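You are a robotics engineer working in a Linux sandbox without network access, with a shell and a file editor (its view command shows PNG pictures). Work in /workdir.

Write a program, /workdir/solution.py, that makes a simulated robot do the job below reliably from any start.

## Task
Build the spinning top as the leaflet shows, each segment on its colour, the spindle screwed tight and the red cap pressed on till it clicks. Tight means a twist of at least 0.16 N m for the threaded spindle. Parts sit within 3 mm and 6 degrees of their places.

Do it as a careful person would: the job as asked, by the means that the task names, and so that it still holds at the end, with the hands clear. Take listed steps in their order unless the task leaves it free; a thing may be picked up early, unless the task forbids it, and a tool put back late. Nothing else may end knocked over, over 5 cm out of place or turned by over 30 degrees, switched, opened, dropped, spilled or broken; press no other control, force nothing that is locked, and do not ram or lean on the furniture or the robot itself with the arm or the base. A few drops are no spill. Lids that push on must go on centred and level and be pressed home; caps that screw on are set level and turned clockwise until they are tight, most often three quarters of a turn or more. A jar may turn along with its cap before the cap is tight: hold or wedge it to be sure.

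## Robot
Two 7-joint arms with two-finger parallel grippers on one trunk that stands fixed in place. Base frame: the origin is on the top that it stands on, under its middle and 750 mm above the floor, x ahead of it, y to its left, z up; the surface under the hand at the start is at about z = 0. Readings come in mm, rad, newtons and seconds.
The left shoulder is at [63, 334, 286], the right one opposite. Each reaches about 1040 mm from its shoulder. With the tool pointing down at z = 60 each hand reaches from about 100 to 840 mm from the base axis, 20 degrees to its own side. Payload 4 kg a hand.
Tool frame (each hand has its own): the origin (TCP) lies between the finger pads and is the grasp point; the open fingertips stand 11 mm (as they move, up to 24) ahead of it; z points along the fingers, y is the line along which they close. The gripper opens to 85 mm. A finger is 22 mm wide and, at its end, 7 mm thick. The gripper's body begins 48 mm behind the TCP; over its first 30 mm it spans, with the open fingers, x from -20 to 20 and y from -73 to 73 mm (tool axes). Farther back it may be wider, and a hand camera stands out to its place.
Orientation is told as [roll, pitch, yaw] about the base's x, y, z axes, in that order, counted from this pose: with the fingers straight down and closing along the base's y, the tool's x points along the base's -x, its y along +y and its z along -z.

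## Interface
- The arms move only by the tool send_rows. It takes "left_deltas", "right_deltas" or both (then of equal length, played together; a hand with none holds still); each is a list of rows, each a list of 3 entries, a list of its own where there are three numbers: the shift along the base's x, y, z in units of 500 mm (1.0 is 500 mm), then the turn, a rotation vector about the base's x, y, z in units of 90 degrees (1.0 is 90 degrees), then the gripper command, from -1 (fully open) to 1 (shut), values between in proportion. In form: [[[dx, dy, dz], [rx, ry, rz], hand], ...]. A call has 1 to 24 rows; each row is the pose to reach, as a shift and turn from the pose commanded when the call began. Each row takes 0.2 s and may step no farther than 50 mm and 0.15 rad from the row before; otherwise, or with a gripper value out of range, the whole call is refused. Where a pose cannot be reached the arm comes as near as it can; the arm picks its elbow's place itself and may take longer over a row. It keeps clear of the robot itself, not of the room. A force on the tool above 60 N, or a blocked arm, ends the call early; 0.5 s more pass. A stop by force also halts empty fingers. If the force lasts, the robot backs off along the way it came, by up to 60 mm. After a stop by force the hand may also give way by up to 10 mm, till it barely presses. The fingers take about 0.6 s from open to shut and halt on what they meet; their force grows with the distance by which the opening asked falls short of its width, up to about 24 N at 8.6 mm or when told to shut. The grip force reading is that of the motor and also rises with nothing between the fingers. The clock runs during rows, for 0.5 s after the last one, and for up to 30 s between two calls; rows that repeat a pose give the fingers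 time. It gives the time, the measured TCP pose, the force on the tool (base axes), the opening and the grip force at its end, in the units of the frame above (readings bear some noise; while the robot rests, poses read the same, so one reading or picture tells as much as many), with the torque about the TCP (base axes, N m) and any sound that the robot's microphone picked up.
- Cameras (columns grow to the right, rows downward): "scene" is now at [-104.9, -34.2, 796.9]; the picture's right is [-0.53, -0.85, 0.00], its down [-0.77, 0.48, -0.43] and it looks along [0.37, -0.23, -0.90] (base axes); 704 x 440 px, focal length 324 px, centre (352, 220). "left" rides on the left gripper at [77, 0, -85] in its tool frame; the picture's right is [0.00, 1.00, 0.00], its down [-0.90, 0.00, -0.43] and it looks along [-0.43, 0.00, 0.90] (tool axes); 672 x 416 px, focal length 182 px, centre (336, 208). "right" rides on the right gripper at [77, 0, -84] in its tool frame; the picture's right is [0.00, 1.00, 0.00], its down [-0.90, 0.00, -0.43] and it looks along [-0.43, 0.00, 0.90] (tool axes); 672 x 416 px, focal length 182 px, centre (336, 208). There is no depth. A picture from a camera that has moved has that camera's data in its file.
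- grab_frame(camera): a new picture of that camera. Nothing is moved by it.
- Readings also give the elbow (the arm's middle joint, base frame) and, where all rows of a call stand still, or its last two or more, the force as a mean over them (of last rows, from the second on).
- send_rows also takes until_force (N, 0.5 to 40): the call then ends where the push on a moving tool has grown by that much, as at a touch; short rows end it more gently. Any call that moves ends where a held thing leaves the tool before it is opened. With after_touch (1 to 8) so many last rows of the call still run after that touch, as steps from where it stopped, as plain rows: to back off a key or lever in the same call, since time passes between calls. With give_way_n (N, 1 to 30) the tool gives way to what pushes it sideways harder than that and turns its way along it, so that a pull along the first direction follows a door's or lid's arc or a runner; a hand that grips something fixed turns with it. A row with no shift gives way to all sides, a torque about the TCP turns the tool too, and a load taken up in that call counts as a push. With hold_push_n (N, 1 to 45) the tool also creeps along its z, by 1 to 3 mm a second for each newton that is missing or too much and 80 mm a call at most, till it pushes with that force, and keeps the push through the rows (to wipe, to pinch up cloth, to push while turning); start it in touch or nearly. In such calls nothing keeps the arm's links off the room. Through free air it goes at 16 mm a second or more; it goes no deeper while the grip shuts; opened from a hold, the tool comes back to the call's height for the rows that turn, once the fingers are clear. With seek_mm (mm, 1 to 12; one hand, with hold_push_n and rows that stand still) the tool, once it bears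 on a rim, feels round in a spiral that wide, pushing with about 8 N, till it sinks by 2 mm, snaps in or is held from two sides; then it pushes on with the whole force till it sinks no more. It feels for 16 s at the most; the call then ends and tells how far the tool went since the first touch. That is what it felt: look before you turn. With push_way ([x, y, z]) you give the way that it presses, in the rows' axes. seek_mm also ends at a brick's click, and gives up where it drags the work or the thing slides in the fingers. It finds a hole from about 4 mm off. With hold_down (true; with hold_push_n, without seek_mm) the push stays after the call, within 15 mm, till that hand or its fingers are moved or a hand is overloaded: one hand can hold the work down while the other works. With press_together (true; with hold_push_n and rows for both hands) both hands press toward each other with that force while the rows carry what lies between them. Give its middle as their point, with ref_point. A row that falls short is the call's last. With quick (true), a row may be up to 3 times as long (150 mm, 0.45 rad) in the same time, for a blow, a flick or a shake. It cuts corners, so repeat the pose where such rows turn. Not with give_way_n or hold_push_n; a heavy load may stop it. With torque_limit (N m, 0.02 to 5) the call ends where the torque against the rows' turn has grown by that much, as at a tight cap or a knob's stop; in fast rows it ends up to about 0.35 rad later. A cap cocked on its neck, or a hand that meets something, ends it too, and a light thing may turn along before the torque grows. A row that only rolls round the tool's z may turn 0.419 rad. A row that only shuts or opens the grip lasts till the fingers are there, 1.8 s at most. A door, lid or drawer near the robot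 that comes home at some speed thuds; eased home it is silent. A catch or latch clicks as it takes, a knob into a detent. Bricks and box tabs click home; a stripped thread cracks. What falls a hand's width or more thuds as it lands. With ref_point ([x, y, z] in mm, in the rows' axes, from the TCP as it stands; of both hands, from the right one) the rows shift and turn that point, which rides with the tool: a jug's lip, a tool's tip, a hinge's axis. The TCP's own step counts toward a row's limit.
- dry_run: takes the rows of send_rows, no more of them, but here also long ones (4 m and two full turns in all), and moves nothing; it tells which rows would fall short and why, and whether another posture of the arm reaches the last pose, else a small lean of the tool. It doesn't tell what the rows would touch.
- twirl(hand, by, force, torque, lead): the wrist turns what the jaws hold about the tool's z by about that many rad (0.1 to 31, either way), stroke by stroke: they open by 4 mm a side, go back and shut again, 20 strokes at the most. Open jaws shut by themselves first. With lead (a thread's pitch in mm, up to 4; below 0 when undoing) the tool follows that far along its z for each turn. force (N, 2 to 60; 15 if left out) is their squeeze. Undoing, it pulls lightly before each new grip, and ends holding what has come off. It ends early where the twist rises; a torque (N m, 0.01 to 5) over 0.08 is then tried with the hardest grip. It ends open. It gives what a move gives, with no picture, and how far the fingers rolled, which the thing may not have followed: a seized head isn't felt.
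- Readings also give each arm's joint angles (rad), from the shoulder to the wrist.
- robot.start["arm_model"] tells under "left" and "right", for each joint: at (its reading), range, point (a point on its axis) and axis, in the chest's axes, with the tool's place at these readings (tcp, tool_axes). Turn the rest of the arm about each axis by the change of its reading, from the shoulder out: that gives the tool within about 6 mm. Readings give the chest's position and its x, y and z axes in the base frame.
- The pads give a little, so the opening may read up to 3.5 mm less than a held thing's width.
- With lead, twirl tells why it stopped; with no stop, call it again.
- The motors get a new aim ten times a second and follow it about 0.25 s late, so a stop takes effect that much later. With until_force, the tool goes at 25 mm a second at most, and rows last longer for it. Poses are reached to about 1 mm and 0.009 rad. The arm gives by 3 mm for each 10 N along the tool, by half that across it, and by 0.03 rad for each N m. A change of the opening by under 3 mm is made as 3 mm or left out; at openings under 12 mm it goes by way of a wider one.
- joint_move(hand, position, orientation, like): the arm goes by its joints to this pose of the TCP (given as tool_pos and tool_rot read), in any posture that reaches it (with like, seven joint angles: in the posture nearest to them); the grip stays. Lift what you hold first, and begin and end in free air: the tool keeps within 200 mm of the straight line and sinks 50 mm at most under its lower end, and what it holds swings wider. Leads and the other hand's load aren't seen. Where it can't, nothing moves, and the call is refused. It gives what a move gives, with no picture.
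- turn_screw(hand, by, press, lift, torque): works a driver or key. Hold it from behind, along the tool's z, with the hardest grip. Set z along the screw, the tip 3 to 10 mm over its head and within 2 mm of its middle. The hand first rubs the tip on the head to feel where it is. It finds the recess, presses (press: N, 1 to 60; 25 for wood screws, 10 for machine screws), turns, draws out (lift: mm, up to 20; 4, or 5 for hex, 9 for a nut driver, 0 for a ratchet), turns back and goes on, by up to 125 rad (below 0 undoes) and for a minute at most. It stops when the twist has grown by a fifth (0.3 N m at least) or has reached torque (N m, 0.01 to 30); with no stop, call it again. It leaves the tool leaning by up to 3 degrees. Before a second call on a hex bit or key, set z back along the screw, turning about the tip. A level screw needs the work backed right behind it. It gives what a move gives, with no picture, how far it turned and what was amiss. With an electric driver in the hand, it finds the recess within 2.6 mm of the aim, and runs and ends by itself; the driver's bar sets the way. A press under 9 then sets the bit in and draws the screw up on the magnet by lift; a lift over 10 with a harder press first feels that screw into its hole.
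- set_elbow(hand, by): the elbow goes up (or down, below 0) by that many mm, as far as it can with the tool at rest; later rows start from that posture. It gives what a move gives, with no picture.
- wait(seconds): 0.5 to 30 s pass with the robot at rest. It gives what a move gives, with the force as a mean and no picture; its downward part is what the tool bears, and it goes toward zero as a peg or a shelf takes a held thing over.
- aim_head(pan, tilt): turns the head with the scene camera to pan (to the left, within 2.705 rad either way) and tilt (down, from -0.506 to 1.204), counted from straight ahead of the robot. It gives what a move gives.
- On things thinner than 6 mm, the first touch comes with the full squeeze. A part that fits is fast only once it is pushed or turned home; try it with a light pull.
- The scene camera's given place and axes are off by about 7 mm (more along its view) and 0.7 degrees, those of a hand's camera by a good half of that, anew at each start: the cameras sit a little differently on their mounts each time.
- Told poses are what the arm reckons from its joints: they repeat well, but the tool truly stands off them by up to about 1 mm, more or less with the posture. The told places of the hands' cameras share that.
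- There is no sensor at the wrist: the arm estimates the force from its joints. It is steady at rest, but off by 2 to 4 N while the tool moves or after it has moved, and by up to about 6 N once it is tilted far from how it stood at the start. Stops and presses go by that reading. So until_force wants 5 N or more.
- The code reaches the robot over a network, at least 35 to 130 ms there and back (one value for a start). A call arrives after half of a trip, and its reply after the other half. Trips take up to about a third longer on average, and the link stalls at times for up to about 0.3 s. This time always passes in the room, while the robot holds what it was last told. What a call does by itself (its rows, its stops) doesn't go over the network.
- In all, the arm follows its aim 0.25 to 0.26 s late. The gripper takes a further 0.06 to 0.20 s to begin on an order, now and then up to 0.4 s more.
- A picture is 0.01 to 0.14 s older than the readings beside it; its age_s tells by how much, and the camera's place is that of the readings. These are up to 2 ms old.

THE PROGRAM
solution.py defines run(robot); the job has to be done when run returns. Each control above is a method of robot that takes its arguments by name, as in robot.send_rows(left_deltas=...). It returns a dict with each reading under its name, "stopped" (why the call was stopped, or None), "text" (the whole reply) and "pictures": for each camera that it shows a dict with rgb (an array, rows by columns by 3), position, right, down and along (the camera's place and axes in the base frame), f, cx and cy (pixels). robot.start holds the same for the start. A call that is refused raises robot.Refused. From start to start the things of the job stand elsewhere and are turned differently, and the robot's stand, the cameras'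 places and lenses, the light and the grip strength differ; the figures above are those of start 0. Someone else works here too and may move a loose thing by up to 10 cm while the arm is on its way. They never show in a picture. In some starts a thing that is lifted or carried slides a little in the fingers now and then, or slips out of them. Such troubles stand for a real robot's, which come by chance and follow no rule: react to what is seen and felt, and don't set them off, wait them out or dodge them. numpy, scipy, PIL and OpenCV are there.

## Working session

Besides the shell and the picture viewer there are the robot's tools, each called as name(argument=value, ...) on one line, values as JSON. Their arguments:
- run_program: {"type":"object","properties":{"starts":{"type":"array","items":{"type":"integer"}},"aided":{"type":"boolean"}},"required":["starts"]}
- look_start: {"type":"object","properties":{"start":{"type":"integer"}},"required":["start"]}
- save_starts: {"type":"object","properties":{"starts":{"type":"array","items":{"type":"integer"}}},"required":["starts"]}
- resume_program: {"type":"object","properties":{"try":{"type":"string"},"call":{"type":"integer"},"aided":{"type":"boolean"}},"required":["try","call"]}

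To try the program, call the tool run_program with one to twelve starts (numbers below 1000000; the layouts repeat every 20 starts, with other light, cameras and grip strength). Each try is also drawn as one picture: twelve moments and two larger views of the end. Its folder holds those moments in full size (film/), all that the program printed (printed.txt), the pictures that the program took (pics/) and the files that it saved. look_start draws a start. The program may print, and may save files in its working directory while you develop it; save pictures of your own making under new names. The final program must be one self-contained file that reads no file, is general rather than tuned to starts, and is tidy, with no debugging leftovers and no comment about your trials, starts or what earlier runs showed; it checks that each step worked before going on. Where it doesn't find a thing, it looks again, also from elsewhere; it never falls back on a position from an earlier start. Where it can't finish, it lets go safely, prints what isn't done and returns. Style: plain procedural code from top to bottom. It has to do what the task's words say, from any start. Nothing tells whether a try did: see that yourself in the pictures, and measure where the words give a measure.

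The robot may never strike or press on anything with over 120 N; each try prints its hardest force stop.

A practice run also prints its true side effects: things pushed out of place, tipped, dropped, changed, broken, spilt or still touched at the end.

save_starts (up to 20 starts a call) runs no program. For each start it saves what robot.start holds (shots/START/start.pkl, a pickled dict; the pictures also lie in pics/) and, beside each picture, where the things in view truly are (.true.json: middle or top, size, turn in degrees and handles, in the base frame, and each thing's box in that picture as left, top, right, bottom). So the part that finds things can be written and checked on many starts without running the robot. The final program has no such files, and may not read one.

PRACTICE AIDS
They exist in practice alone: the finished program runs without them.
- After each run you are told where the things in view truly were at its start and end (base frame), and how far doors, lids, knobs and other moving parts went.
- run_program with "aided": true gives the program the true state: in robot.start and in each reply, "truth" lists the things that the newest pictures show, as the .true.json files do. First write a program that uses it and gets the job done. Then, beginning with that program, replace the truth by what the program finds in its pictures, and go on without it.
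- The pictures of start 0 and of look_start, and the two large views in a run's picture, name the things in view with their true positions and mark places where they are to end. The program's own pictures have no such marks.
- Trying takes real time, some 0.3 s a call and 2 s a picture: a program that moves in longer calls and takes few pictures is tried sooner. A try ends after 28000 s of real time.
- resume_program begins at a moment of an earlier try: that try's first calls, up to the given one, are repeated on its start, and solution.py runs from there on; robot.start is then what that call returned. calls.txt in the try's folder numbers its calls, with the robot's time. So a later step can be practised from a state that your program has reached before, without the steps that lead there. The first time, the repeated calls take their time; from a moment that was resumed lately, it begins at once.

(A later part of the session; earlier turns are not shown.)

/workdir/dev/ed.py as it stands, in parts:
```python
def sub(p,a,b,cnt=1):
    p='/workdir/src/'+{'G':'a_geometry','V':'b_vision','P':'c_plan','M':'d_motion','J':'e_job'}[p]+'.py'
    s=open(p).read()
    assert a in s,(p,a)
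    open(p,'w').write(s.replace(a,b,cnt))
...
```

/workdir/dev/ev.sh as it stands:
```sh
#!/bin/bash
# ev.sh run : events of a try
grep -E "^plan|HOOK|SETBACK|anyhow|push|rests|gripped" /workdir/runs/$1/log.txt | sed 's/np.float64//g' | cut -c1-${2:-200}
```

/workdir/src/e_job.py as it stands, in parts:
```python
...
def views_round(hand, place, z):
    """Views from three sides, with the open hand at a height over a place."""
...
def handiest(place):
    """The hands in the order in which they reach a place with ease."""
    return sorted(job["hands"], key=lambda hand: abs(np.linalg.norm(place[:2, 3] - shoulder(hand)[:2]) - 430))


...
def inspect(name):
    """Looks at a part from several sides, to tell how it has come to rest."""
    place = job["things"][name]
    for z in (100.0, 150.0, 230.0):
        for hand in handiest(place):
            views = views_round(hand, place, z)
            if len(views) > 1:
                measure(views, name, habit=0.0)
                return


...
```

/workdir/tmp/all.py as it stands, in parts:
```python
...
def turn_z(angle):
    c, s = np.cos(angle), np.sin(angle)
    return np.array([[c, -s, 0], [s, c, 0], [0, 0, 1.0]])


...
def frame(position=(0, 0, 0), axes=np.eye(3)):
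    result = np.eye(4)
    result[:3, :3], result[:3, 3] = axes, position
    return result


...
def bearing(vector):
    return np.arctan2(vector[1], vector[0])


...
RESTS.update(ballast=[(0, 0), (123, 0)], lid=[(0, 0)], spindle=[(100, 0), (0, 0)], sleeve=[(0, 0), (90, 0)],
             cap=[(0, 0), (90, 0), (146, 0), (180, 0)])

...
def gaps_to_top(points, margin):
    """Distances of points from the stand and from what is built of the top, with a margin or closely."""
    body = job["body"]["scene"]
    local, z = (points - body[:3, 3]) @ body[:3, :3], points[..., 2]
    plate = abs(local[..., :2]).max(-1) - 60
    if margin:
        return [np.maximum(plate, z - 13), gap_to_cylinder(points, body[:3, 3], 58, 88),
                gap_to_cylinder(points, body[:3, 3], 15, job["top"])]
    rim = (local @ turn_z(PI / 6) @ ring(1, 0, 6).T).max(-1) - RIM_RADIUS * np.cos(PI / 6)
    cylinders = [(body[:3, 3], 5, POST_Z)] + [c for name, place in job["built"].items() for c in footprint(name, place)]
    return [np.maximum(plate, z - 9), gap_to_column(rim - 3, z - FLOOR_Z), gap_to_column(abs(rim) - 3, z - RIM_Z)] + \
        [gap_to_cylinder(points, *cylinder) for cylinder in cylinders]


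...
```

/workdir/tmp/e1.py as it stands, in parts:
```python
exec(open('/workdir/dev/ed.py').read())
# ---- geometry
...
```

```bash
cd /workdir && sed -n 370,699p src/e_job.py
```

```text
def aim_at(hand, name, held, seat):
    """Lines a held part up just over the post, or a segment just over the rim."""
    pose = pose_of(seat @ np.linalg.inv(held))
    follow(hand, steps_between(pose_now(hand), near(hand, np.r_[pose[:2], pose_now(hand)[2], pose[3:]])))
    pose = raised(pose, 20 if name in SEGMENTS else round(job["top"] + 8 - SEAT_Z[name]))
    if lower(hand, pose[2], 5.0, 8.0) or lower(hand, pose[2], 5.0, 8.0):
        trim(hand, pose)


def slide_down(hand, name, seat):
    """Lowers a held part into its seat. Where it stops early, it feels for the post or aims a little differently."""
    for outward in (0.0, -1.0, 1.0):
        view = look(hand)
        held = check_hold(view)
        body = body_seen(view, name, held) if name in ORDER[:5] else job["body"][hand]
        aim = body @ np.linalg.inv(job["body"][hand]) @ seat @ frame((outward * (name in SEGMENTS), 0, 0))
        aim_at(hand, name, held, aim)
        log("  over", (tool_frame(hand) @ held - aim)[:3, 3], job["reading"]["clock"])  # DEV
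        for feel in (False, False) + (True, False) * (name not in SEGMENTS):
            if feel:
                send(hand, [row(hand)] * 2, hold_push_n=8.0, seek_mm=3.0)
                log("  seek", job["reading"]["stopped"])  # DEV
            else:
                lower(hand, tool_frame(hand)[2, 3] - underside(hand, held) + LANDING_Z[name] - 3, 3.0, 7.0)
            log("  down", (tool_frame(hand) @ held)[:3, 3], force_on(hand), job["reading"]["stopped"] and job["reading"]["stopped"][25:70], opening_of(hand), job["reading"]["clock"])  # DEV
            if underside(hand, held) < LANDING_Z[name] + (1.4 if name == "spindle" else 3.0):
                return
        shift(hand, UP * round(job["top"] + HOVER - underside(hand, held)))
    raise Setback("the %s does not go down into its seat" % name)


def put_on(hand, name, held):
    """Carries a held part to the top and leaves it in its seat; a well centred spindle stays in the grip."""
    seat = bring_over(hand, name, held)
    job["heard"] = ""
    slide_down(hand, name, seat)
    if name == "cap":
        lower(hand, tool_frame(hand)[2, 3] - 6, 1.0, 13.0)
        log("  press", pose_now(hand), force_on(hand), job["heard"])  # DEV
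    centred = abs(job["holding"][2][0, 3]) < 1.0
    lose_track(name)
    if not (name == "spindle" and centred):
        let_go(hand)


def reach_for_spindle(hand, z):
    """Brings the open fingers round the nut of the spindle that stands on the post."""
    place = frame(UP * z) @ job["body"][hand]
    pose = grasp_pose("spindle", place, 0, 0)
    held = np.linalg.inv(pose_frame(pose)) @ place
    set_grip(hand, GRIP["spindle"][0] + SPARE)
    aim_at(hand, "spindle", held, bring_over(hand, "spindle", held))
    if not any(lower(hand, pose[2], 4.0, 8.0) for _ in range(2)):
        raise Setback("the fingers met something over the spindle")


def twirl_from(hand, pose, by, torque):
    """Centres open fingers on the nut anew and turns it; returns how far they rolled and whether the twist ended it."""
    if job["grip"][hand] < 1:
        now = pose_now(hand)
        follow(hand, steps_between(now, np.r_[pose[:3], now[3] + wrap(pose[3] - now[3] - 1.3) + 1.3, 0]))
        trim(hand, pose)
    reading = call("twirl", hand=hand, by=by, force=20.0, torque=torque, lead=THREAD_PITCH)
    job["grip"][hand] = 1 - 2 * opening_of(hand) / 85
    look(hand)  # DEV
    log("  twirl", torque, reading["stopped"], round(reading["fingers rolled"], 1), pose_now(hand), reading[hand + "_joint angles"], [(t["yaw"], t["centre"][2]) for t in job["truth"] or () if "spindle" in t["name"] or "body" in t["name"]])  # DEV
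    if opening_of(hand) < GRIP["spindle"][0] - 6:
        raise Setback("the spindle's nut is not between the fingers")
    return reading["fingers rolled"], "torque asked" in str(reading["stopped"])


def screw_tight(hand, z):
    """Runs the spindle down from a height, then tightens it in short strokes until the twist has ended two of them.

    Where the fingers slip on the nut, a little less twist is asked for, but never less than LEAST_TWIST.
    """
    seat = frame(UP * SEAT_Z["spindle"]) @ job["body"][hand]
    pose = np.r_[grasp_pose("spindle", seat, 0, 0)[:3], pose_now(hand)[3], 0]
    left, snug, twist, stops = z - SEAT_Z["spindle"], False, TWIST, 0
    log("  start", pose_now(hand), job["reading"][hand + "_joint angles"])  # DEV
    for _ in range(18):
        by, torque = (0.8, twist) if snug else (31.0, SNUG_TWIST)
        rolled, stopped = twirl_from(hand, raised(pose, max(left, 0.0) + 1), by, torque)
        left -= rolled * THREAD_PITCH / (2 * PI)
        if snug and left < 1.5:
            stops += stopped
            twist = twist if stopped else max(twist - 0.02, LEAST_TWIST)
        else:
            snug = stopped
        if stops == 2:
            return
    raise Setback("the spindle does not come tight")


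def press_home(hand):
    """Presses the cap down with the fingertips, harder each time, unless it has clicked."""
    on_top = SEAT_Z["cap"] + height_of("cap") + fingertip(0)
    for push in (20.0, 35.0):
        if "snap" in job["heard"]:
            return
        shift(hand, UP * max(0.0, on_top + 12 - tool_frame(hand)[2, 3]))
        set_grip(hand, 0.0)
        trim(hand, np.r_[job["body"][hand][:2, 3], on_top + 10, pose_now(hand)[3], 0])
        lower(hand, on_top - 0.35 * push - 2, 1.0, push)
        log("  tips", pose_now(hand)[2] - on_top, force_on(hand), job["heard"])  # DEV
    if "snap" not in job["heard"]:
        raise Setback("the cap does not click")


def height_on_top(views, name):
    """The height at which the views show a part on the top; None unless its outline and colour are at its seat."""
    if name == "ballast":
        for view in views: keep("after", view, name, job["body"]["scene"] @ frame(UP * 55))  # DEV
        log("  steel", [steel_in_bowl(view).round(2) for view in views])  # DEV
        return SEAT_Z[name] if np.mean([steel_in_bowl(view) for view in views]) > 0.72 else None
    seat, travel_left = seat_frames(views[0]["camera"], name)[0], LANDING_Z[name] - SEAT_Z[name]
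    spread = (1, 1, travel_left / 2, 0, 0, 0.02 * has_heading(name, seat))
    fits = [fit_part(views, name, frame(UP * z) @ seat, spread) for z in {SEAT_Z[name], LANDING_Z[name]}]
    place, quality = max(fits, key=lambda f: f[1])
    for view in views: keep("after", view, name, place)  # DEV
    log("  after", (place - seat)[:3, 3], round(quality, 2), true_place(name, middle_of(name, place)))  # DEV
    if name == "lid":
        return place[2, 3] if quality > 0.5 else None
    pieces = [apply(place, piece) for piece in SHAPE[name]]
    inside = [coloured_like(view, name)[paint(view, pieces) > paint(view, view["fingers"])] for view in views]
    log("  colour", np.concatenate(inside).mean().round(2))  # DEV
    return place[2, 3] if quality > 0.3 and np.concatenate(inside).mean() > 0.5 else None


def find_on_top(name):
    """Looks whether a part is on the top; returns the hand that looked and, if it is in its seat, the part's height."""
    record(name, None)
    for hand in handiest(job["body"]["scene"]):
        views = views_round(hand, job["body"][hand], job["top"] + 44)
        if views:
            z = height_on_top(views, name)
            stray = find_anyhow(views, name, apply(job["body"][hand], UP * 98), 60) if z is None and views[1:] else None
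            if up_high(name, stray):
                record(name, stray)
            return hand, z
    return None, None


def locate(name):
    """Looks afresh for a part on the mat, from more places if need be."""
    for hand in HANDS:
        park(hand)
    job["sightings"] = [(min(share, 0.55), n, place) for share, n, place in job["sightings"]]
    notice(look("scene"))
    search([name])
    if name not in job["things"]:
        job["mistakes"] = []
        raise Setback("the %s is not to be seen" % name)


def fetch(name):
    """Takes a part, by way of the table if need be, and puts it on the top; returns the hand that did."""
    if not up_high(name, job["things"].get(name)):
        locate(name)
    for _ in range(6):
        if name in job["unsure"] and not up_high(name, job["things"][name]):
            inspect(name)
        hand, held, release = take(name)
        tip_over(hand, name, release)  # DEV
        if release is None:
            put_on(hand, name, held)
            return hand
        put_aside(hand, name, held, release)
    raise Setback("the %s could not be taken the right way" % name)


def mount_part(name):
    """Puts a part on the top unless it is there, fastens it, and checks that it is in its seat."""
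    if GATHER and name in job["unsure"] and name not in job["things"]: gather(name)  # DEV
    on_mat = name in job["things"] and not up_high(name, job["things"][name])
    hand, z = find_on_top(name) if name in job["unsure"] and not on_mat else (None, None)
    if z is None:
        hand, z = fetch(name), LANDING_Z[name]
    elif name == "spindle":
        reach_for_spindle(hand, z)
    if name == "spindle":
        screw_tight(hand, z)
    if name == "cap":
        press_home(hand)
    shift(hand, UP * max(10.0, job["top"] + 50 - tool_frame(hand)[2, 3]))
    z = height_on_top([look(hand)], name)
    if z is None or z > SEAT_Z[name] + 4:
        raise Setback("the %s is not seen in its seat" % name)
    job["loose"].remove(name)
    job["built"][name] = frame(UP * z) @ seat_frames("scene", name)[0]
    settle()


def withdraw():
    """Sets down what is held, and takes the hands away."""
    if job["holding"]:
        hand, name, held = job["holding"]
        shift(hand, UP * max(20.0, safe_height(hand) - 30 - underside(hand, held)))
        put_aside(hand, name, held, pose_now(hand)[4])
    log("  away", [pose_now(h) for h in job["away"]], job["reading"]["clock"])  # DEV
    for hand in sorted(job["away"]):
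        if job["grip"][hand] > 0.99:
            set_grip(hand, opening_of(hand) + SPARE)
        shift(hand, UP * max(0.0, safe_height(hand) - tool_frame(hand)[2, 3]))
        park(hand)
    look("scene"); log("  rests", [(t["name"][-8:], t["centre"], t["yaw"], t["tilt"]) for t in job["truth"] or () if any(("segment" if n in SEGMENTS else n) in t["name"] for n in job["loose"][:1])])  # DEV


def safe_height(hand):
    """The height from which a hand can move off to any side."""
    near_top = np.linalg.norm((tool_frame(hand) - job["body"][hand])[:2, 3]) < 130
    return job["top"] + 45 if near_top else 100.0


def persist(tries, step, *arguments, then=None):
    """Tries a step until it works; after each setback it does what then names."""
    for _ in range(tries):
        try:
            step(*arguments)
            return True
        except Setback as setback:
            print("Setback:", setback)
            log("SETBACK", setback, job["reading"]["clock"])  # DEV
            if "attempt" in job:
                job["unsure"].add(job["attempt"][0])
                job["failed"].append(job.pop("attempt"))
            if then and not persist(3, then):
                break
    return False


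def begin(robot):
    job.clear()
    job.update({"robot": robot, "reading": robot.start, "arm model": robot.start["arm_model"], "heard": "",
                "top": POST_Z, "away": set(HANDS), "grip": dict.fromkeys(HANDS, -1.0), "holding": None,
                "jaw middle": {hand: np.array([0.0, 0.15]) for hand in HANDS},
                "loose": list(ORDER), "built": {}, "things": {}, "mistakes": [], "unsure": set(), "failed": []})
    if "arm_model" not in robot.start or not all(h in robot.start.get("pictures", {}) for h in HANDS): robot.start["pictures"] = {c: robot.grab_frame(camera=c)["pictures"][c] for c in HANDS + ("scene",)}  # DEV
    job["camera in tool"] = {hand: np.linalg.inv(tool_frame(hand)) @ told_frame(robot.start["pictures"][hand])
                             for hand in HANDS}


NEAR = 1  # DEV
def mishap(hand, rows, options):  # DEV
    if not (NEAR and job["holding"]) or options: return rows  # DEV
    dice = job.setdefault("dice", np.random.default_rng(int(abs(job["robot"].start["pictures"]["scene"]["position"][0]) * 100) + DROP_SEED))  # DEV
    name, drops = job["holding"][1], job.setdefault("drops", [])  # DEV
    if ORDER.index(name) < job.setdefault("first drop", dice.choice(FIRST)) or drops.count(name) >= NEAR: return rows  # DEV
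    away = np.linalg.norm((np.array([[0, 0, 0]] + [r[0] for r in rows]) * 500 + (tool_frame(hand) - job["body"][hand])[:3, 3])[:, :2], axis=1)  # DEV
    hits = np.flatnonzero((away[1:] < job.setdefault("drop at", dice.uniform(5, 95))) & (away[1:] < away[:-1] - 8))  # DEV
    if not len(hits): return rows  # DEV
    drops.append(name); job.pop("drop at"); wide = 1 - 2 * (opening_of(hand) + 8) / 85  # DEV
    rows = [[r[0], r[1], r[2] if i < hits[0] else wide] for i, r in enumerate((rows + rows[-1:] * 2)[:min(hits[0] + 3, 24)])]  # DEV
    call("send_rows", **{hand + "_deltas": rows}); log("  HOOK", name, away[hits[0] + 1].round())  # DEV
    return [row(hand)]  # DEV
FIRST = (0,)  # DEV
def gather(name):  # DEV
    look("scene"); t = [t for t in job["truth"] if ("segment" if name in SEGMENTS else name) in t["name"] and np.linalg.norm((t["centre"] - job["body"]["scene"][:3, 3])[:2]) < 120]  # DEV
    stray = [t for t in t if t["centre"][2] > 26 and not (t["tilt"] < 3 and abs(np.linalg.norm((t["centre"] - job["body"]["scene"][:3, 3])[:2]) - 30 * (name in SEGMENTS)) < 3)]  # DEV
    if not stray: return  # DEV
    for hand in job["hands"]:  # DEV
        for z in (44, 90):  # DEV
            for view in views_round(hand, job["body"][hand], job["top"] + z): keep("stray%s%d" % (hand, z), view, name, None)  # DEV
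    print("STRAY", name, stray); raise KeyboardInterrupt  # DEV
GATHER = 0  # DEV
DROP_SEED = 0  # DEV
TIP = ()  # DEV
def tip_over(hand, name, release):  # DEV
    if name not in TIP or release is not None or name in job.setdefault("tipped", set()): return  # DEV
    dice = job.setdefault("dice", np.random.default_rng(int(abs(job["robot"].start["pictures"]["scene"]["position"][0]) * 100) + DROP_SEED))  # DEV
    job["tipped"].add(name); shift(hand, UP * 45)  # DEV
    for _ in range(20):  # DEV
        around = dice.uniform(0, 2 * PI); turn = np.array([np.cos(around), np.sin(around), 0]) * 1.1  # DEV
        rows = [row(hand, (0, 0, 0), turn * k / 10) for k in range(1, 11)]  # DEV
        end = nudge(tool_frame(hand), np.r_[0, 0, 0, turn]); balls = hand_balls(40); pts = apply(end, balls[:, :3])  # DEV
        if (np.minimum(np.minimum(gap_to_room(pts, (name,)), gap_to_robot(pts, MAST)), pts[:, 2]) - balls[:, 3]).min() > 15 and "short" not in job["robot"].dry_run(**{hand + "_deltas": rows})["text"]: break  # DEV
    else: return  # DEV
    call("send_rows", **{hand + "_deltas": rows}); call("send_rows", **{hand + "_deltas": [[[0, 0, 0], [0, 0, 0], -0.2]]}); log("  TIP", name, turn)  # DEV
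    send(hand, [row(hand, (0, 0, 0), -turn * k / 10) for k in range(1, 11)])  # DEV


def log(*words):  # DEV
    with open("log.txt", "a") as file: print(*words, file=file)  # DEV


def true_thing(name, near):  # DEV
    things = [t for t in job.get("truth") or () if ("segment" if name in SEGMENTS else name) in t["name"]]  # DEV
    return min(things, key=lambda t: np.linalg.norm(t["centre"] - near), default=None)  # DEV


def true_place(name, near):  # DEV
    t = true_thing(name, near)  # DEV
    return ("TRUE", t["centre"], t["yaw"], t["tilt"]) if t else ""  # DEV


def true_in_hand(view, name, held):  # DEV
    points = np.vstack(SHAPE[name]); middle = apply(view["tool"] @ held, (points.min(0) + points.max(0)) / 2)  # DEV
    t = true_thing(name, middle)  # DEV
    return ("TRUE", ((t["centre"] - middle) @ view["tool"][:3, :3]).round(1).tolist(), t["tilt"], round(float(np.degrees(wrap(np.radians(t["yaw"]) - bearing((view["tool"] @ held)[:3, 0])))), 1)) if t else ""  # DEV


def keep(tag, view, name, place):  # DEV
    import pickle  # DEV
    job["kept"] = job.get("kept", 0) + 1  # DEV
    pickle.dump(({k: (v.astype(np.uint8) if k == "rgb" else v) for k, v in view.items() if k not in ("colours", "hidden", "screen")}, name, place, {k: v for k, v in job.items() if k in ("body", "mat", "leaflet", "top", "truth")}), open("k%02d_%s_%s.pkl" % (job["kept"], name, tag), "wb"))  # DEV


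def let_go_here():
    """Lowers what is still held until it rests on something, and opens the fingers."""
    hand = job["holding"][0]
    lower(hand, 20.0, 4.0)
    let_go(hand)


def run(robot):
    begin(robot)
    np.set_printoptions(precision=2, suppress=True, linewidth=200)  # DEV
    if persist(3, survey):
        for name in ORDER:
            try:  # DEV
                if persist(12, mount_part, name, then=withdraw): continue  # DEV
            except KeyboardInterrupt: return  # DEV
            break  # DEV
            if not persist(12, mount_part, name, then=withdraw):
                break
        if not persist(2, withdraw) and job["holding"]:
            persist(1, let_go_here)
            persist(2, withdraw)
    print("Not done: " + ", ".join(job["loose"]) if job["loose"] else "The top is built.")
```

```bash
cd /workdir && cp -r src tmp/src_ctx10a && cat dev/ed.py && cat dev/astray.py && python3 - <<'E'
exec(open('/workdir/dev/ed.py').read())
sub('P','np.maximum(plate, z - 9)','np.maximum(plate, z - 6.5)')
sub('G','cap=[(0, 0), (90, 0), (146, 0), (180, 0)])','cap=[(0, 0), (90, 0), (112, 0), (146, 0), (180, 0)])')
sub('J','''    for z in (100.0, 150.0, 230.0):
        for hand in handiest(place):
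            views = views_round(hand, place, z)
''','''    inward = turn_z(bearing((400, 0) - place[:2, 3]))[:, 0]
    for z, aside in ((100.0, 0), (150.0, 0), (100.0, 70), (230.0, 0), (150.0, 110)):
        for hand in handiest(place):
            views = views_round(hand, frame(aside * inward) @ place, z)
''')
E
ls runs | tail -30
```

```text
def sub(p,a,b,cnt=1):
    p='/workdir/src/'+{'G':'a_geometry','V':'b_vision','P':'c_plan','M':'d_motion','J':'e_job'}[p]+'.py'
    s=open(p).read()
    assert a in s,(p,a)
    open(p,'w').write(s.replace(a,b,cnt))
def between(p,a,b,new):
    p='/workdir/src/'+{'G':'a_geometry','V':'b_vision','P':'c_plan','M':'d_motion','J':'e_job'}[p]+'.py'
    s=open(p).read(); i=s.index(a); j=s.index(b,i) if b else len(s)
    open(p,'w').write(s[:i]+new+s[j:])
exec(open('/workdir/dev/lib.py').read())
import re
log=lambda *a:None; job['failed']=[]
ims=[]
# astray.py run-glob regex [max groups per run]
for r in sorted(glob.glob('runs/%s'%sys.argv[1])):
  fs=[f for f in sorted(glob.glob(r+'/k*.pkl'),key=lambda f:int(f.split('/k')[1].split('_')[0])) if re.search(sys.argv[2],f)]
  groups=[]
  for f in fs:
    k=int(f.split('/k')[1].split('_')[0]); tag=f.split('_',2)[2]
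    if groups and groups[-1][1]==tag and groups[-1][2]==k-1 and len(groups[-1][0])<3: groups[-1][0].append(f); groups[-1][2]=k
    else: groups.append([[f],tag,k])
  for g,tag,k in [g for g in groups if len(g[0])>1][-int(sys.argv[3]) if len(sys.argv)>3 else 0:]:
    views=[]
    for f in g:
        v,n,p,b=pickle.load(open(f,'rb')); v['rgb']=v['rgb'].astype(np.float32); views.append(v)
    job.update(b); job['loose']=list(ORDER[ORDER.index(n):]); t0=time.time()
    if 'inspect' in tag: find_anyhow(views,n,np.r_[middle_of(n,p)[:2],28],36)
    else: find_anyhow(views,n,b['body'][v['camera']][:3,3]+UP*98,60)
    place=job['astray place']; score=job['astray log'][0][0]
    pts=np.vstack(SHAPE[n]); c=apply(place,(pts.min(0)+pts.max(0))/2)
    t=min([t for t in b['truth'] if ('segment' if n in SEGMENTS else n) in t['name']],key=lambda t:np.linalg.norm(t['centre']-c),default={'centre':0*c,'tilt':-1})
    print(r[5:],tag[:-4],'%.2f'%score,'err',(c-t['centre']).round(1),'tilt %.0f/%d'%(np.degrees(lean_of(place)),t['tilt']),job.get('astray log')[:4],'%.1fs'%(time.time()-t0),flush=True)
    ims+=[draw(v,part_features(n,place),c,60,230) for v in views]
sheet(ims[:48],'tmp/a.png',6)
033_start214
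033_start215
033_start216
033_start217
033_start218
033_start219
034_start300
034_start301
034_start302
034_start303
034_start304
034_start305
034_start306
034_start307
034_start308
034_start309
034_start310
034_start311
035_start309
036_start309
037_start0
037_start1
037_start2
037_start3
037_start4
037_start5
037_start6
037_start7
038_start7
039_start7
```

```bash
cd /workdir && for s in 1 2 5; do echo "== $s"; ls runs/037_start$s | grep pkl | tr '\n' ' '; echo; dev/ev.sh 037_start$s 260 | tail -25; done
```

```text
== 1
k01_ballast_measure.pkl k02_ballast_measure.pkl k03_ballast_measure.pkl k04_ballast_measure.pkl k05_ballast_measure.pkl k06_ballast_grip.pkl k07_ballast_inspect.pkl k08_ballast_inspect.pkl k09_ballast_inspect.pkl k10_ballast_measure.pkl k11_ballast_measure.pkl k12_ballast_grip.pkl k13_ballast_hold.pkl k14_red_measure.pkl k15_red_measure.pkl k16_red_grip.pkl k17_red_after.pkl k18_red_after.pkl k19_red_after.pkl k20_red_after.pkl k21_red_after.pkl k22_red_after.pkl k23_red_after.pkl k24_red_after.pkl k25_red_after.pkl k26_red_after.pkl k27_red_after.pkl k28_red_after.pkl k29_red_after.pkl k30_red_after.pkl k31_red_after.pkl k32_red_after.pkl k33_red_after.pkl k34_red_after.pkl k35_red_after.pkl k36_red_after.pkl k37_red_after.pkl k38_red_after.pkl k39_red_after.pkl k40_red_after.pkl k41_red_after.pkl k42_red_after.pkl k43_red_after.pkl k44_red_after.pkl k45_red_after.pkl k46_red_after.pkl k47_red_after.pkl k48_red_after.pkl k49_red_after.pkl 
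plan red left 0 -5 -30 [319.41, -25.61, 108.44, -0.03, -0.09]
  gripped 0.0 21.6 [ 2.4 -1.2  4.6]
SETBACK the red is not in the grip 709.3
  rests [(' segment', [308.0, -22.0, 71.0], 48.0, 147), (' segment', [353.0, 206.0, 10.0], 100.0, 0), (' segment', [79.0, 75.0, 10.0], 80.0, 0)]
  anyhow red [(1.54, 0.65, 28), (1.53, 0.68, 152), (1.52, 0.64, 27), (1.51, 0.65, 152)] [311.98 -23.71  82.88] ('TRUE', [308.0, -22.0, 71.0], 48.0, 147)
plan red right 180 2 30 [320.44, -22.62, 108.04, 3.27, 0.04]
  gripped 0.0 22.2 [-0.6 -1.2  1.1]
SETBACK the red is not in the grip 772.6
  rests [(' segment', [308.0, -22.0, 71.0], 48.0, 147), (' segment', [353.0, 206.0, 10.0], 100.0, 0), (' segment', [79.0, 75.0, 10.0], 80.0, 0)]
  anyhow red [(1.51, 0.62, 26), (1.5, 0.62, 26), (1.48, 0.63, 153), (1.47, 0.63, 155)] [311.78 -24.45  83.44] ('TRUE', [308.0, -22.0, 71.0], 48.0, 147)
plan red left 180 5 30 [319.19, -24.12, 108.94, 3.19, 0.08]
  gripped 0.0 20.4 [ 0.3 -0.9  1.2]
SETBACK the red is not in the grip 823.0
  rests [(' segment', [309.0, -22.0, 71.0], 46.0, 147), (' segment', [353.0, 206.0, 10.0], 100.0, 0), (' segment', [79.0, 75.0, 10.0], 80.0, 0)]
  anyhow red [(1.5, 0.61, 26), (1.49, 0.6, 26), (1.46, 0.62, 154), (1.45, 0.58, 24)] [312.1  -24.3   82.86] ('TRUE', [309.0, -22.0, 71.0], 46.0, 147)
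plan red left 0 -4 -30 [319.86, -24.03, 108.26, 0.03, -0.07]
  gripped 0.0 20.2 [ 1.5 -2.   2.3]
SETBACK the red is not in the grip 870.1
  rests [(' segment', [309.0, -22.0, 71.0], 44.0, 147), (' segment', [353.0, 206.0, 10.0], 100.0, 0), (' segment', [79.0, 75.0, 10.0], 80.0, 0)]
  anyhow red [(1.44, 0.53, 28), (1.42, 0.52, 26), (1.4, 0.54, 152), (1.38, 0.52, 153)] [312.78 -24.46  82.71] ('TRUE', [309.0, -22.0, 71.0], 44.0, 147)
plan red left 180 2 30 [321.18, -23.76, 107.89, 3.22, 0.04]
  gripped 0.0 20.5 [ 1.2 -1.7  0.9]
SETBACK the red is not in the grip 922.6
  rests [(' segment', [309.0, -22.0, 71.0], 44.0, 147), (' segment', [353.0, 206.0, 10.0], 100.0, 0), (' segment', [79.0, 75.0, 10.0], 80.0, 0)]
  rests [(' segment', [309.0, -22.0, 71.0], 44.0, 147), (' segment', [353.0, 206.0, 10.0], 100.0, 0), (' segment', [79.0, 75.0, 10.0], 80.0, 0)]
== 2
k01_ballast_measure.pkl k02_ballast_measure.pkl k03_ballast_grip.pkl k04_ballast_inspect.pkl k05_ballast_inspect.pkl k06_ballast_inspect.pkl k07_ballast_inspect.pkl k08_ballast_inspect.pkl k09_ballast_inspect.pkl k10_ballast_inspect.pkl k11_ballast_inspect.pkl k12_ballast_inspect.pkl k13_ballast_inspect.pkl k14_ballast_inspect.pkl k15_ballast_inspect.pkl k16_ballast_inspect.pkl k17_ballast_inspect.pkl k18_ballast_inspect.pkl k19_ballast_inspect.pkl k20_ballast_inspect.pkl k21_ballast_inspect.pkl 
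  anyhow ballast [(0.48, 0.33, 82), (0.4, 0.25, 63), (0.38, 0.21, 92), (0.35, 0.21, 56)] [26.74 22.76 19.95] ('TRUE', [300.0, 31.0, 75.0], -10.0, 99)
SETBACK the ballast is not where it was seen 711.6
  rests [('t weight', [300.0, 31.0, 75.0], -10.0, 99)]
  anyhow ballast [(0.59, 0.26, 76), (0.58, 0.24, 75), (0.56, 0.23, 78), (0.56, 0.23, 73)] [295.27  32.46  76.29] ('TRUE', [300.0, 31.0, 75.0], -10.0, 99)
SETBACK the ballast is not to be seen 828.1
  rests [('t weight', [300.0, 31.0, 75.0], -10.0, 99)]
  anyhow ballast [(0.64, 0.28, 74), (0.62, 0.27, 75), (0.6, 0.25, 78), (0.56, 0.21, 78)] [292.14  32.84  81.51] ('TRUE', [300.0, 31.0, 75.0], -10.0, 99)
  anyhow ballast [(0.36, 0.3, 129), (0.33, 0.28, 127), (0.27, 0.25, 84), (0.18, 0.18, 55)] [43.3  16.46 32.9 ] ('TRUE', [300.0, 31.0, 75.0], -10.0, 99)
SETBACK the ballast is not where it was seen 941.9
  rests [('t weight', [300.0, 31.0, 75.0], -10.0, 99)]
  anyhow ballast [(0.67, 0.32, 98), (0.59, 0.25, 77), (0.56, 0.22, 78), (0.55, 0.21, 79)] [287.22  28.3   77.73] ('TRUE', [300.0, 31.0, 75.0], -10.0, 99)
  anyhow ballast [(-0.85, 0.15, 98), (-0.93, 0.17, 86), (-0.98, 0.2, 89), (-1.06, 0.15, 81)] [ -76.24 -503.25  -86.05] ('TRUE', [300.0, 31.0, 75.0], -10.0, 99)
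SETBACK the ballast is not where it was seen 1087.0
  rests [('t weight', [300.0, 31.0, 75.0], -10.0, 99)]
  anyhow ballast [(0.64, 0.29, 100), (0.63, 0.29, 100), (0.6, 0.25, 105), (0.56, 0.22, 81)] [287.82  28.44  77.83] ('TRUE', [300.0, 31.0, 75.0], -10.0, 99)
SETBACK the ballast is not to be seen 1202.5
  rests [('t weight', [300.0, 31.0, 75.0], -10.0, 99)]
  anyhow ballast [(0.6, 0.28, 75), (0.59, 0.28, 77), (0.58, 0.27, 77), (0.56, 0.23, 101)] [292.6   31.02  82.86] ('TRUE', [300.0, 31.0, 75.0], -10.0, 99)
  anyhow ballast [(0.33, 0.35, 82), (0.28, 0.22, 117), (0.24, 0.27, 128), (0.23, 0.25, 50)] [26.82 22.54 22.73] ('TRUE', [300.0, 31.0, 75.0], -10.0, 99)
SETBACK the ballast is not where it was seen 1319.5
  rests [('t weight', [300.0, 31.0, 75.0], -10.0, 99)]
  anyhow ballast [(0.6, 0.26, 77), (0.57, 0.24, 76), (0.55, 0.22, 78), (0.55, 0.21, 78)] [294.48  32.24  78.4 ] ('TRUE', [300.0, 31.0, 75.0], -10.0, 99)
SETBACK the ballast is not to be seen 1437.4
  rests [('t weight', [300.0, 31.0, 75.0], -10.0, 99)]
  rests [('t weight', [300.0, 31.0, 75.0], -10.0, 99)]
== 5
k01_ballast_measure.pkl k02_ballast_measure.pkl k03_ballast_grip.pkl k04_ballast_inspect.pkl k05_ballast_inspect.pkl k06_ballast_inspect.pkl k07_ballast_measure.pkl k08_ballast_measure.pkl k09_ballast_grip.pkl k100_spindle_measure.pkl k101_spindle_measure.pkl k102_spindle_grip.pkl k103_spindle_after.pkl k104_spindle_after.pkl k105_spindle_after.pkl k106_spindle_inspect.pkl k107_spindle_inspect.pkl k108_spindle_inspect.pkl k109_spindle_inspect.pkl k10_ballast_hold.pkl k110_spindle_inspect.pkl k111_spindle_inspect.pkl k112_spindle_inspect.pkl k113_spindle_inspect.pkl k114_spindle_inspect.pkl k115_spindle_measure.pkl k116_spindle_measure.pkl k117_spindle_grip.pkl k118_spindle_hold.pkl k119_spindle_inspect.pkl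 k11_red_measure.pkl k120_spindle_inspect.pkl k121_spindle_inspect.pkl k122_spindle_measure.pkl k123_spindle_measure.pkl k124_spindle_grip.pkl k125_spindle_hold.pkl k126_spindle_after.pkl k127_sleeve_measure.pkl k128_sleeve_measure.pkl k129_sleeve_grip.pkl k12_red_measure.pkl k130_sleeve_after.pkl k131_sleeve_after.pkl k132_sleeve_after.pkl k133_sleeve_inspect.pkl k134_sleeve_inspect.pkl k135_sleeve_inspect.pkl k136_sleeve_after.pkl k137_sleeve_after.pkl k138_sleeve_after.pkl k139_sleeve_after.pkl k13_red_grip.pkl k140_sleeve_after.pkl k141_sleeve_after.pkl k142_sleeve_inspect.pkl k143_sleeve_inspect.pkl k144_sleeve_inspect.pkl k145_sleeve_after.pkl k146_sleeve_after.pkl k147_sleeve_after.pkl k148_sleeve_after.pkl k149_sleeve_after.pkl k14_red_after.pkl k150_sleeve_after.pkl k151_sleeve_inspect.pkl k152_sleeve_inspect.pkl k153_sleeve_inspect.pkl k154_sleeve_inspect.pkl k155_sleeve_inspect.pkl k156_sleeve_inspect.pkl k157_sleeve_inspect.pkl k158_sleeve_inspect.pkl k159_sleeve_inspect.pkl k15_red_after.pkl k160_sleeve_after.pkl k161_sleeve_after.pkl k162_sleeve_after.pkl k163_sleeve_after.pkl k164_sleeve_after.pkl k165_sleeve_after.pkl k166_sleeve_inspect.pkl k167_sleeve_inspect.pkl k168_sleeve_inspect.pkl k169_sleeve_after.pkl k16_red_after.pkl k170_sleeve_after.pkl k171_sleeve_after.pkl k172_sleeve_after.pkl k173_sleeve_after.pkl k174_sleeve_after.pkl k175_sleeve_inspect.pkl k176_sleeve_inspect.pkl k177_sleeve_inspect.pkl k17_red_after.pkl k18_red_after.pkl k19_red_after.pkl k20_red_after.pkl k21_red_after.pkl k22_red_after.pkl k23_red_inspect.pkl k24_red_inspect.pkl k25_red_inspect.pkl k26_red_after.pkl k27_red_after.pkl k28_red_after.pkl k29_red_after.pkl k30_red_after.pkl k31_red_after.pkl k32_red_after.pkl k33_red_after.pkl k34_red_after.pkl k35_red_inspect.pkl k36_red_inspect.pkl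 k37_red_inspect.pkl k38_red_after.pkl k39_red_after.pkl k40_red_after.pkl k41_red_measure.pkl k42_red_measure.pkl k43_red_measure.pkl k44_red_grip.pkl k45_red_hold.pkl k46_red_inspect.pkl k47_red_inspect.pkl k48_red_inspect.pkl k49_red_measure.pkl k50_red_measure.pkl k51_red_measure.pkl k52_red_measure.pkl k53_red_measure.pkl k54_red_grip.pkl k55_red_hold.pkl k56_red_after.pkl k57_yellow_measure.pkl k58_yellow_measure.pkl k59_yellow_grip.pkl k60_yellow_hold.pkl k61_yellow_after.pkl k62_blue_measure.pkl k63_blue_measure.pkl k64_blue_grip.pkl k65_blue_hold.pkl k66_blue_measure.pkl k67_blue_measure.pkl k68_blue_grip.pkl k69_blue_hold.pkl k70_blue_after.pkl k71_lid_measure.pkl k72_lid_measure.pkl k73_lid_grip.pkl k74_lid_after.pkl k75_lid_after.pkl k76_lid_after.pkl k77_lid_grip.pkl k78_lid_hold.pkl k79_lid_inspect.pkl k80_lid_inspect.pkl k81_lid_inspect.pkl k82_lid_measure.pkl k83_lid_measure.pkl k84_lid_grip.pkl k85_lid_after.pkl k86_lid_after.pkl k87_lid_after.pkl k88_lid_inspect.pkl k89_lid_inspect.pkl k90_lid_inspect.pkl k91_lid_measure.pkl k92_lid_measure.pkl k93_lid_grip.pkl k94_lid_hold.pkl k95_lid_after.pkl k96_spindle_measure.pkl k97_spindle_measure.pkl k98_spindle_grip.pkl k99_spindle_hold.pkl 
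SETBACK no way to grip the sleeve was found 2544.0
  rests [('p sleeve', [315.0, 49.0, 24.0], -116.0, 0)]
  anyhow sleeve [(0.9, 0.59, 178), (0.89, 0.57, 179), (0.87, 0.54, 179), (0.6, 0.32, 5)] [315.75  50.03  23.54] ('TRUE', [315.0, 49.0, 24.0], -116.0, 0)
SETBACK no way to grip the sleeve was found 2583.3
  rests [('p sleeve', [315.0, 49.0, 24.0], -116.0, 0)]
  anyhow sleeve [(0.94, 0.63, 179), (0.88, 0.57, 177), (0.84, 0.53, 3), (0.82, 0.52, 178)] [315.93  50.47  25.01] ('TRUE', [315.0, 49.0, 24.0], -116.0, 0)
SETBACK the sleeve is not where it was seen 2625.3
  rests [('p sleeve', [315.0, 49.0, 24.0], -116.0, 0)]
  anyhow sleeve [(0.36, 0.36, 3), (0.33, 0.33, 10), (0.3, 0.3, 176), (0.29, 0.29, 4)] [292.73 110.19 106.37] ('TRUE', [315.0, 49.0, 24.0], -116.0, 0)
SETBACK the sleeve is not to be seen 2750.5
  rests [('p sleeve', [315.0, 49.0, 24.0], -116.0, 0)]
  anyhow sleeve [(0.41, 0.41, 177), (0.32, 0.32, 178), (0.29, 0.29, 4), (0.26, 0.26, 4)] [293.14 109.91 106.61] ('TRUE', [315.0, 49.0, 24.0], -116.0, 0)
  anyhow sleeve [(0.89, 0.58, 179), (0.85, 0.54, 179), (0.83, 0.52, 178), (0.79, 0.48, 6)] [315.9   50.33  24.21] ('TRUE', [315.0, 49.0, 24.0], -116.0, 0)
SETBACK the sleeve is not where it was seen 2811.8
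  rests [('p sleeve', [315.0, 49.0, 24.0], -116.0, 0)]
  anyhow sleeve [(0.39, 0.39, 179), (0.37, 0.37, 175), (0.35, 0.35, 4), (0.22, 0.22, 4)] [293.4  110.14 106.37] ('TRUE', [315.0, 49.0, 24.0], -116.0, 0)
SETBACK the sleeve is not to be seen 2937.7
  rests [('p sleeve', [315.0, 49.0, 24.0], -116.0, 0)]
  anyhow sleeve [(0.39, 0.39, 178), (0.31, 0.31, 2), (0.29, 0.29, 176), (0.29, 0.29, 6)] [294.33 111.79 115.25] ('TRUE', [315.0, 49.0, 24.0], -116.0, 0)
  anyhow sleeve [(0.86, 0.55, 178), (0.85, 0.53, 6), (0.84, 0.53, 2), (0.83, 0.52, 178)] [315.87  50.12  23.64] ('TRUE', [315.0, 49.0, 24.0], -116.0, 0)
  push sleeve left [298.29  27.48  28.63   1.83  -0.7 ] [74.38 19.93  0.  ]
  pushed [10.11  1.02  2.47 -6.28 -0.  ] [-0.2 -1.2  3.7]
SETBACK no way to grip the sleeve was found 3033.9
  rests [('p sleeve', [320.0, 52.0, 24.0], -105.0, 0)]
  rests [('p sleeve', [320.0, 52.0, 24.0], -105.0, 0)]
```

```bash
cd /workdir && cat dev/lib.py; ls -t tmp dev | head -30; ls runs/028_*/ | grep -i 'stray' | sed 's/k[0-9]*_//' | sort | uniq -c; ls runs/038_start7 runs/039_start7; cat runs/039_start7/printed.txt | head
```

```text
import sys,json,pickle,time,glob
exec(''.join(open(f'/workdir/src/{n}.py').read() for n in('a_geometry','b_vision','c_plan','d_motion','e_job')))
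np.set_printoptions(precision=2,suppress=True,linewidth=200)
from PIL import Image
def draw(view,feats,P,half=40,out=400):
    u,v=project(view,P); s=out/(2*half)
    M=np.array([[s,0,out/2-s*u],[0,s,out/2-s*v]])
    im=np.clip(cv2.warpAffine(view['rgb'],M,(out,out),flags=cv2.INTER_CUBIC)*1.3,0,255).astype(np.uint8)
    for a,b,share,spots,normals,w,kind in edge_samples(view,feats):
        for p in spots: cv2.circle(im,(int(round(p[0]*s+M[0,2])),int(round(p[1]*s+M[1,2]))),1,(255,0,255),-1)
    return im
def sheet(ims,path,cols=4):
    ims=list(ims)
    while len(ims)%cols: ims.append(np.zeros_like(ims[0]))
    Image.fromarray(np.vstack([np.hstack(ims[i:i+cols]) for i in range(0,len(ims),cols)])).save(path)
def pic_view(path,mount=np.zeros(6)):
    j=json.load(open(path.replace('.png','.json'))); rgb=np.array(Image.open(path).convert('RGB')).astype(np.float32)
    told=frame(j['position'],np.stack([j[k] for k in('right','down','along')],1))
    cam=path.split('_')[-1][:-4]
    return mounted({'rgb':rgb,'told':told,'f':j['f'],'camera':cam,'centre':np.array([j['cx'],j['cy']])-.5,'arms':[],'fingers':[]},np.array(mount,float))

def offline(s):
    d=pickle.load(open(f'/workdir/shots/{s}/start.pkl','rb')); job.clear()
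    job.update({'reading':d,'arm model':d['arm_model'],'mount':{c:np.zeros(6) for c in('scene','left','right')},'body':{},'top':116})
    job['camera in tool']={h:np.linalg.inv(tool_frame(h))@told_frame(d['pictures'][h]) for h in HANDS}
    return d
tmp:
src_ctx10a
a.png
all.py
e1.py
b_vision_plain.py
o1.txt
src_ctx8b
b.png
solution_v032.py
src_ctx8a
src_ctx7a
pp.py
cc.py
t9.py
t8.py
src_ctx6a
t7.py
t6.py
t5.py
c1.txt
t4.py
c2.txt
src_ctx5b
cover0.txt
t3.py
src_ctx5a
t2.py
t1.py
e8.py
      9 ballast_strayleft44.pkl
      9 ballast_strayleft90.pkl
      9 ballast_strayright44.pkl
      9 ballast_strayright90.pkl
      3 blue_strayleft44.pkl
      3 blue_strayleft90.pkl
      3 blue_strayright44.pkl
      3 blue_strayright90.pkl
      3 cap_strayleft44.pkl
      3 cap_strayleft90.pkl
      3 cap_strayright44.pkl
      3 cap_strayright90.pkl
      3 lid_strayleft44.pkl
      3 lid_strayleft90.pkl
      3 lid_strayright44.pkl
      3 lid_strayright90.pkl
      3 yellow_strayleft44.pkl
      3 yellow_strayleft90.pkl
      3 yellow_strayright44.pkl
      3 yellow_strayright90.pkl
runs/038_start7:
calls.txt
film
film.png
pics
printed.txt
solution.py

runs/039_start7:
calls.txt
film
film.png
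pics
printed.txt
solution.py
now [269.9  536.9  380.5   -2.37   0.  ] [0.625, -0.23, 1.14, 1.696, -2.929, -1.545, 2.868]
False [0.625, -0.23, 1.14, 1.696, -2.929, -1.545, 2.868] 0
False [0.625, -0.23, 1.14, 1.696, -2.929, -1.545, 2.868] 0
True [-0.689, -0.051, 0.086, 1.674, 0.007, 1.513, -0.002] 16
True [-0.305, 0.215, 0.002, 1.316, 0.002, 1.611, 0.012] 2
True [-0.555, -0.054, 0.215, 1.676, 0.01, 1.518, -0.003] 2
```

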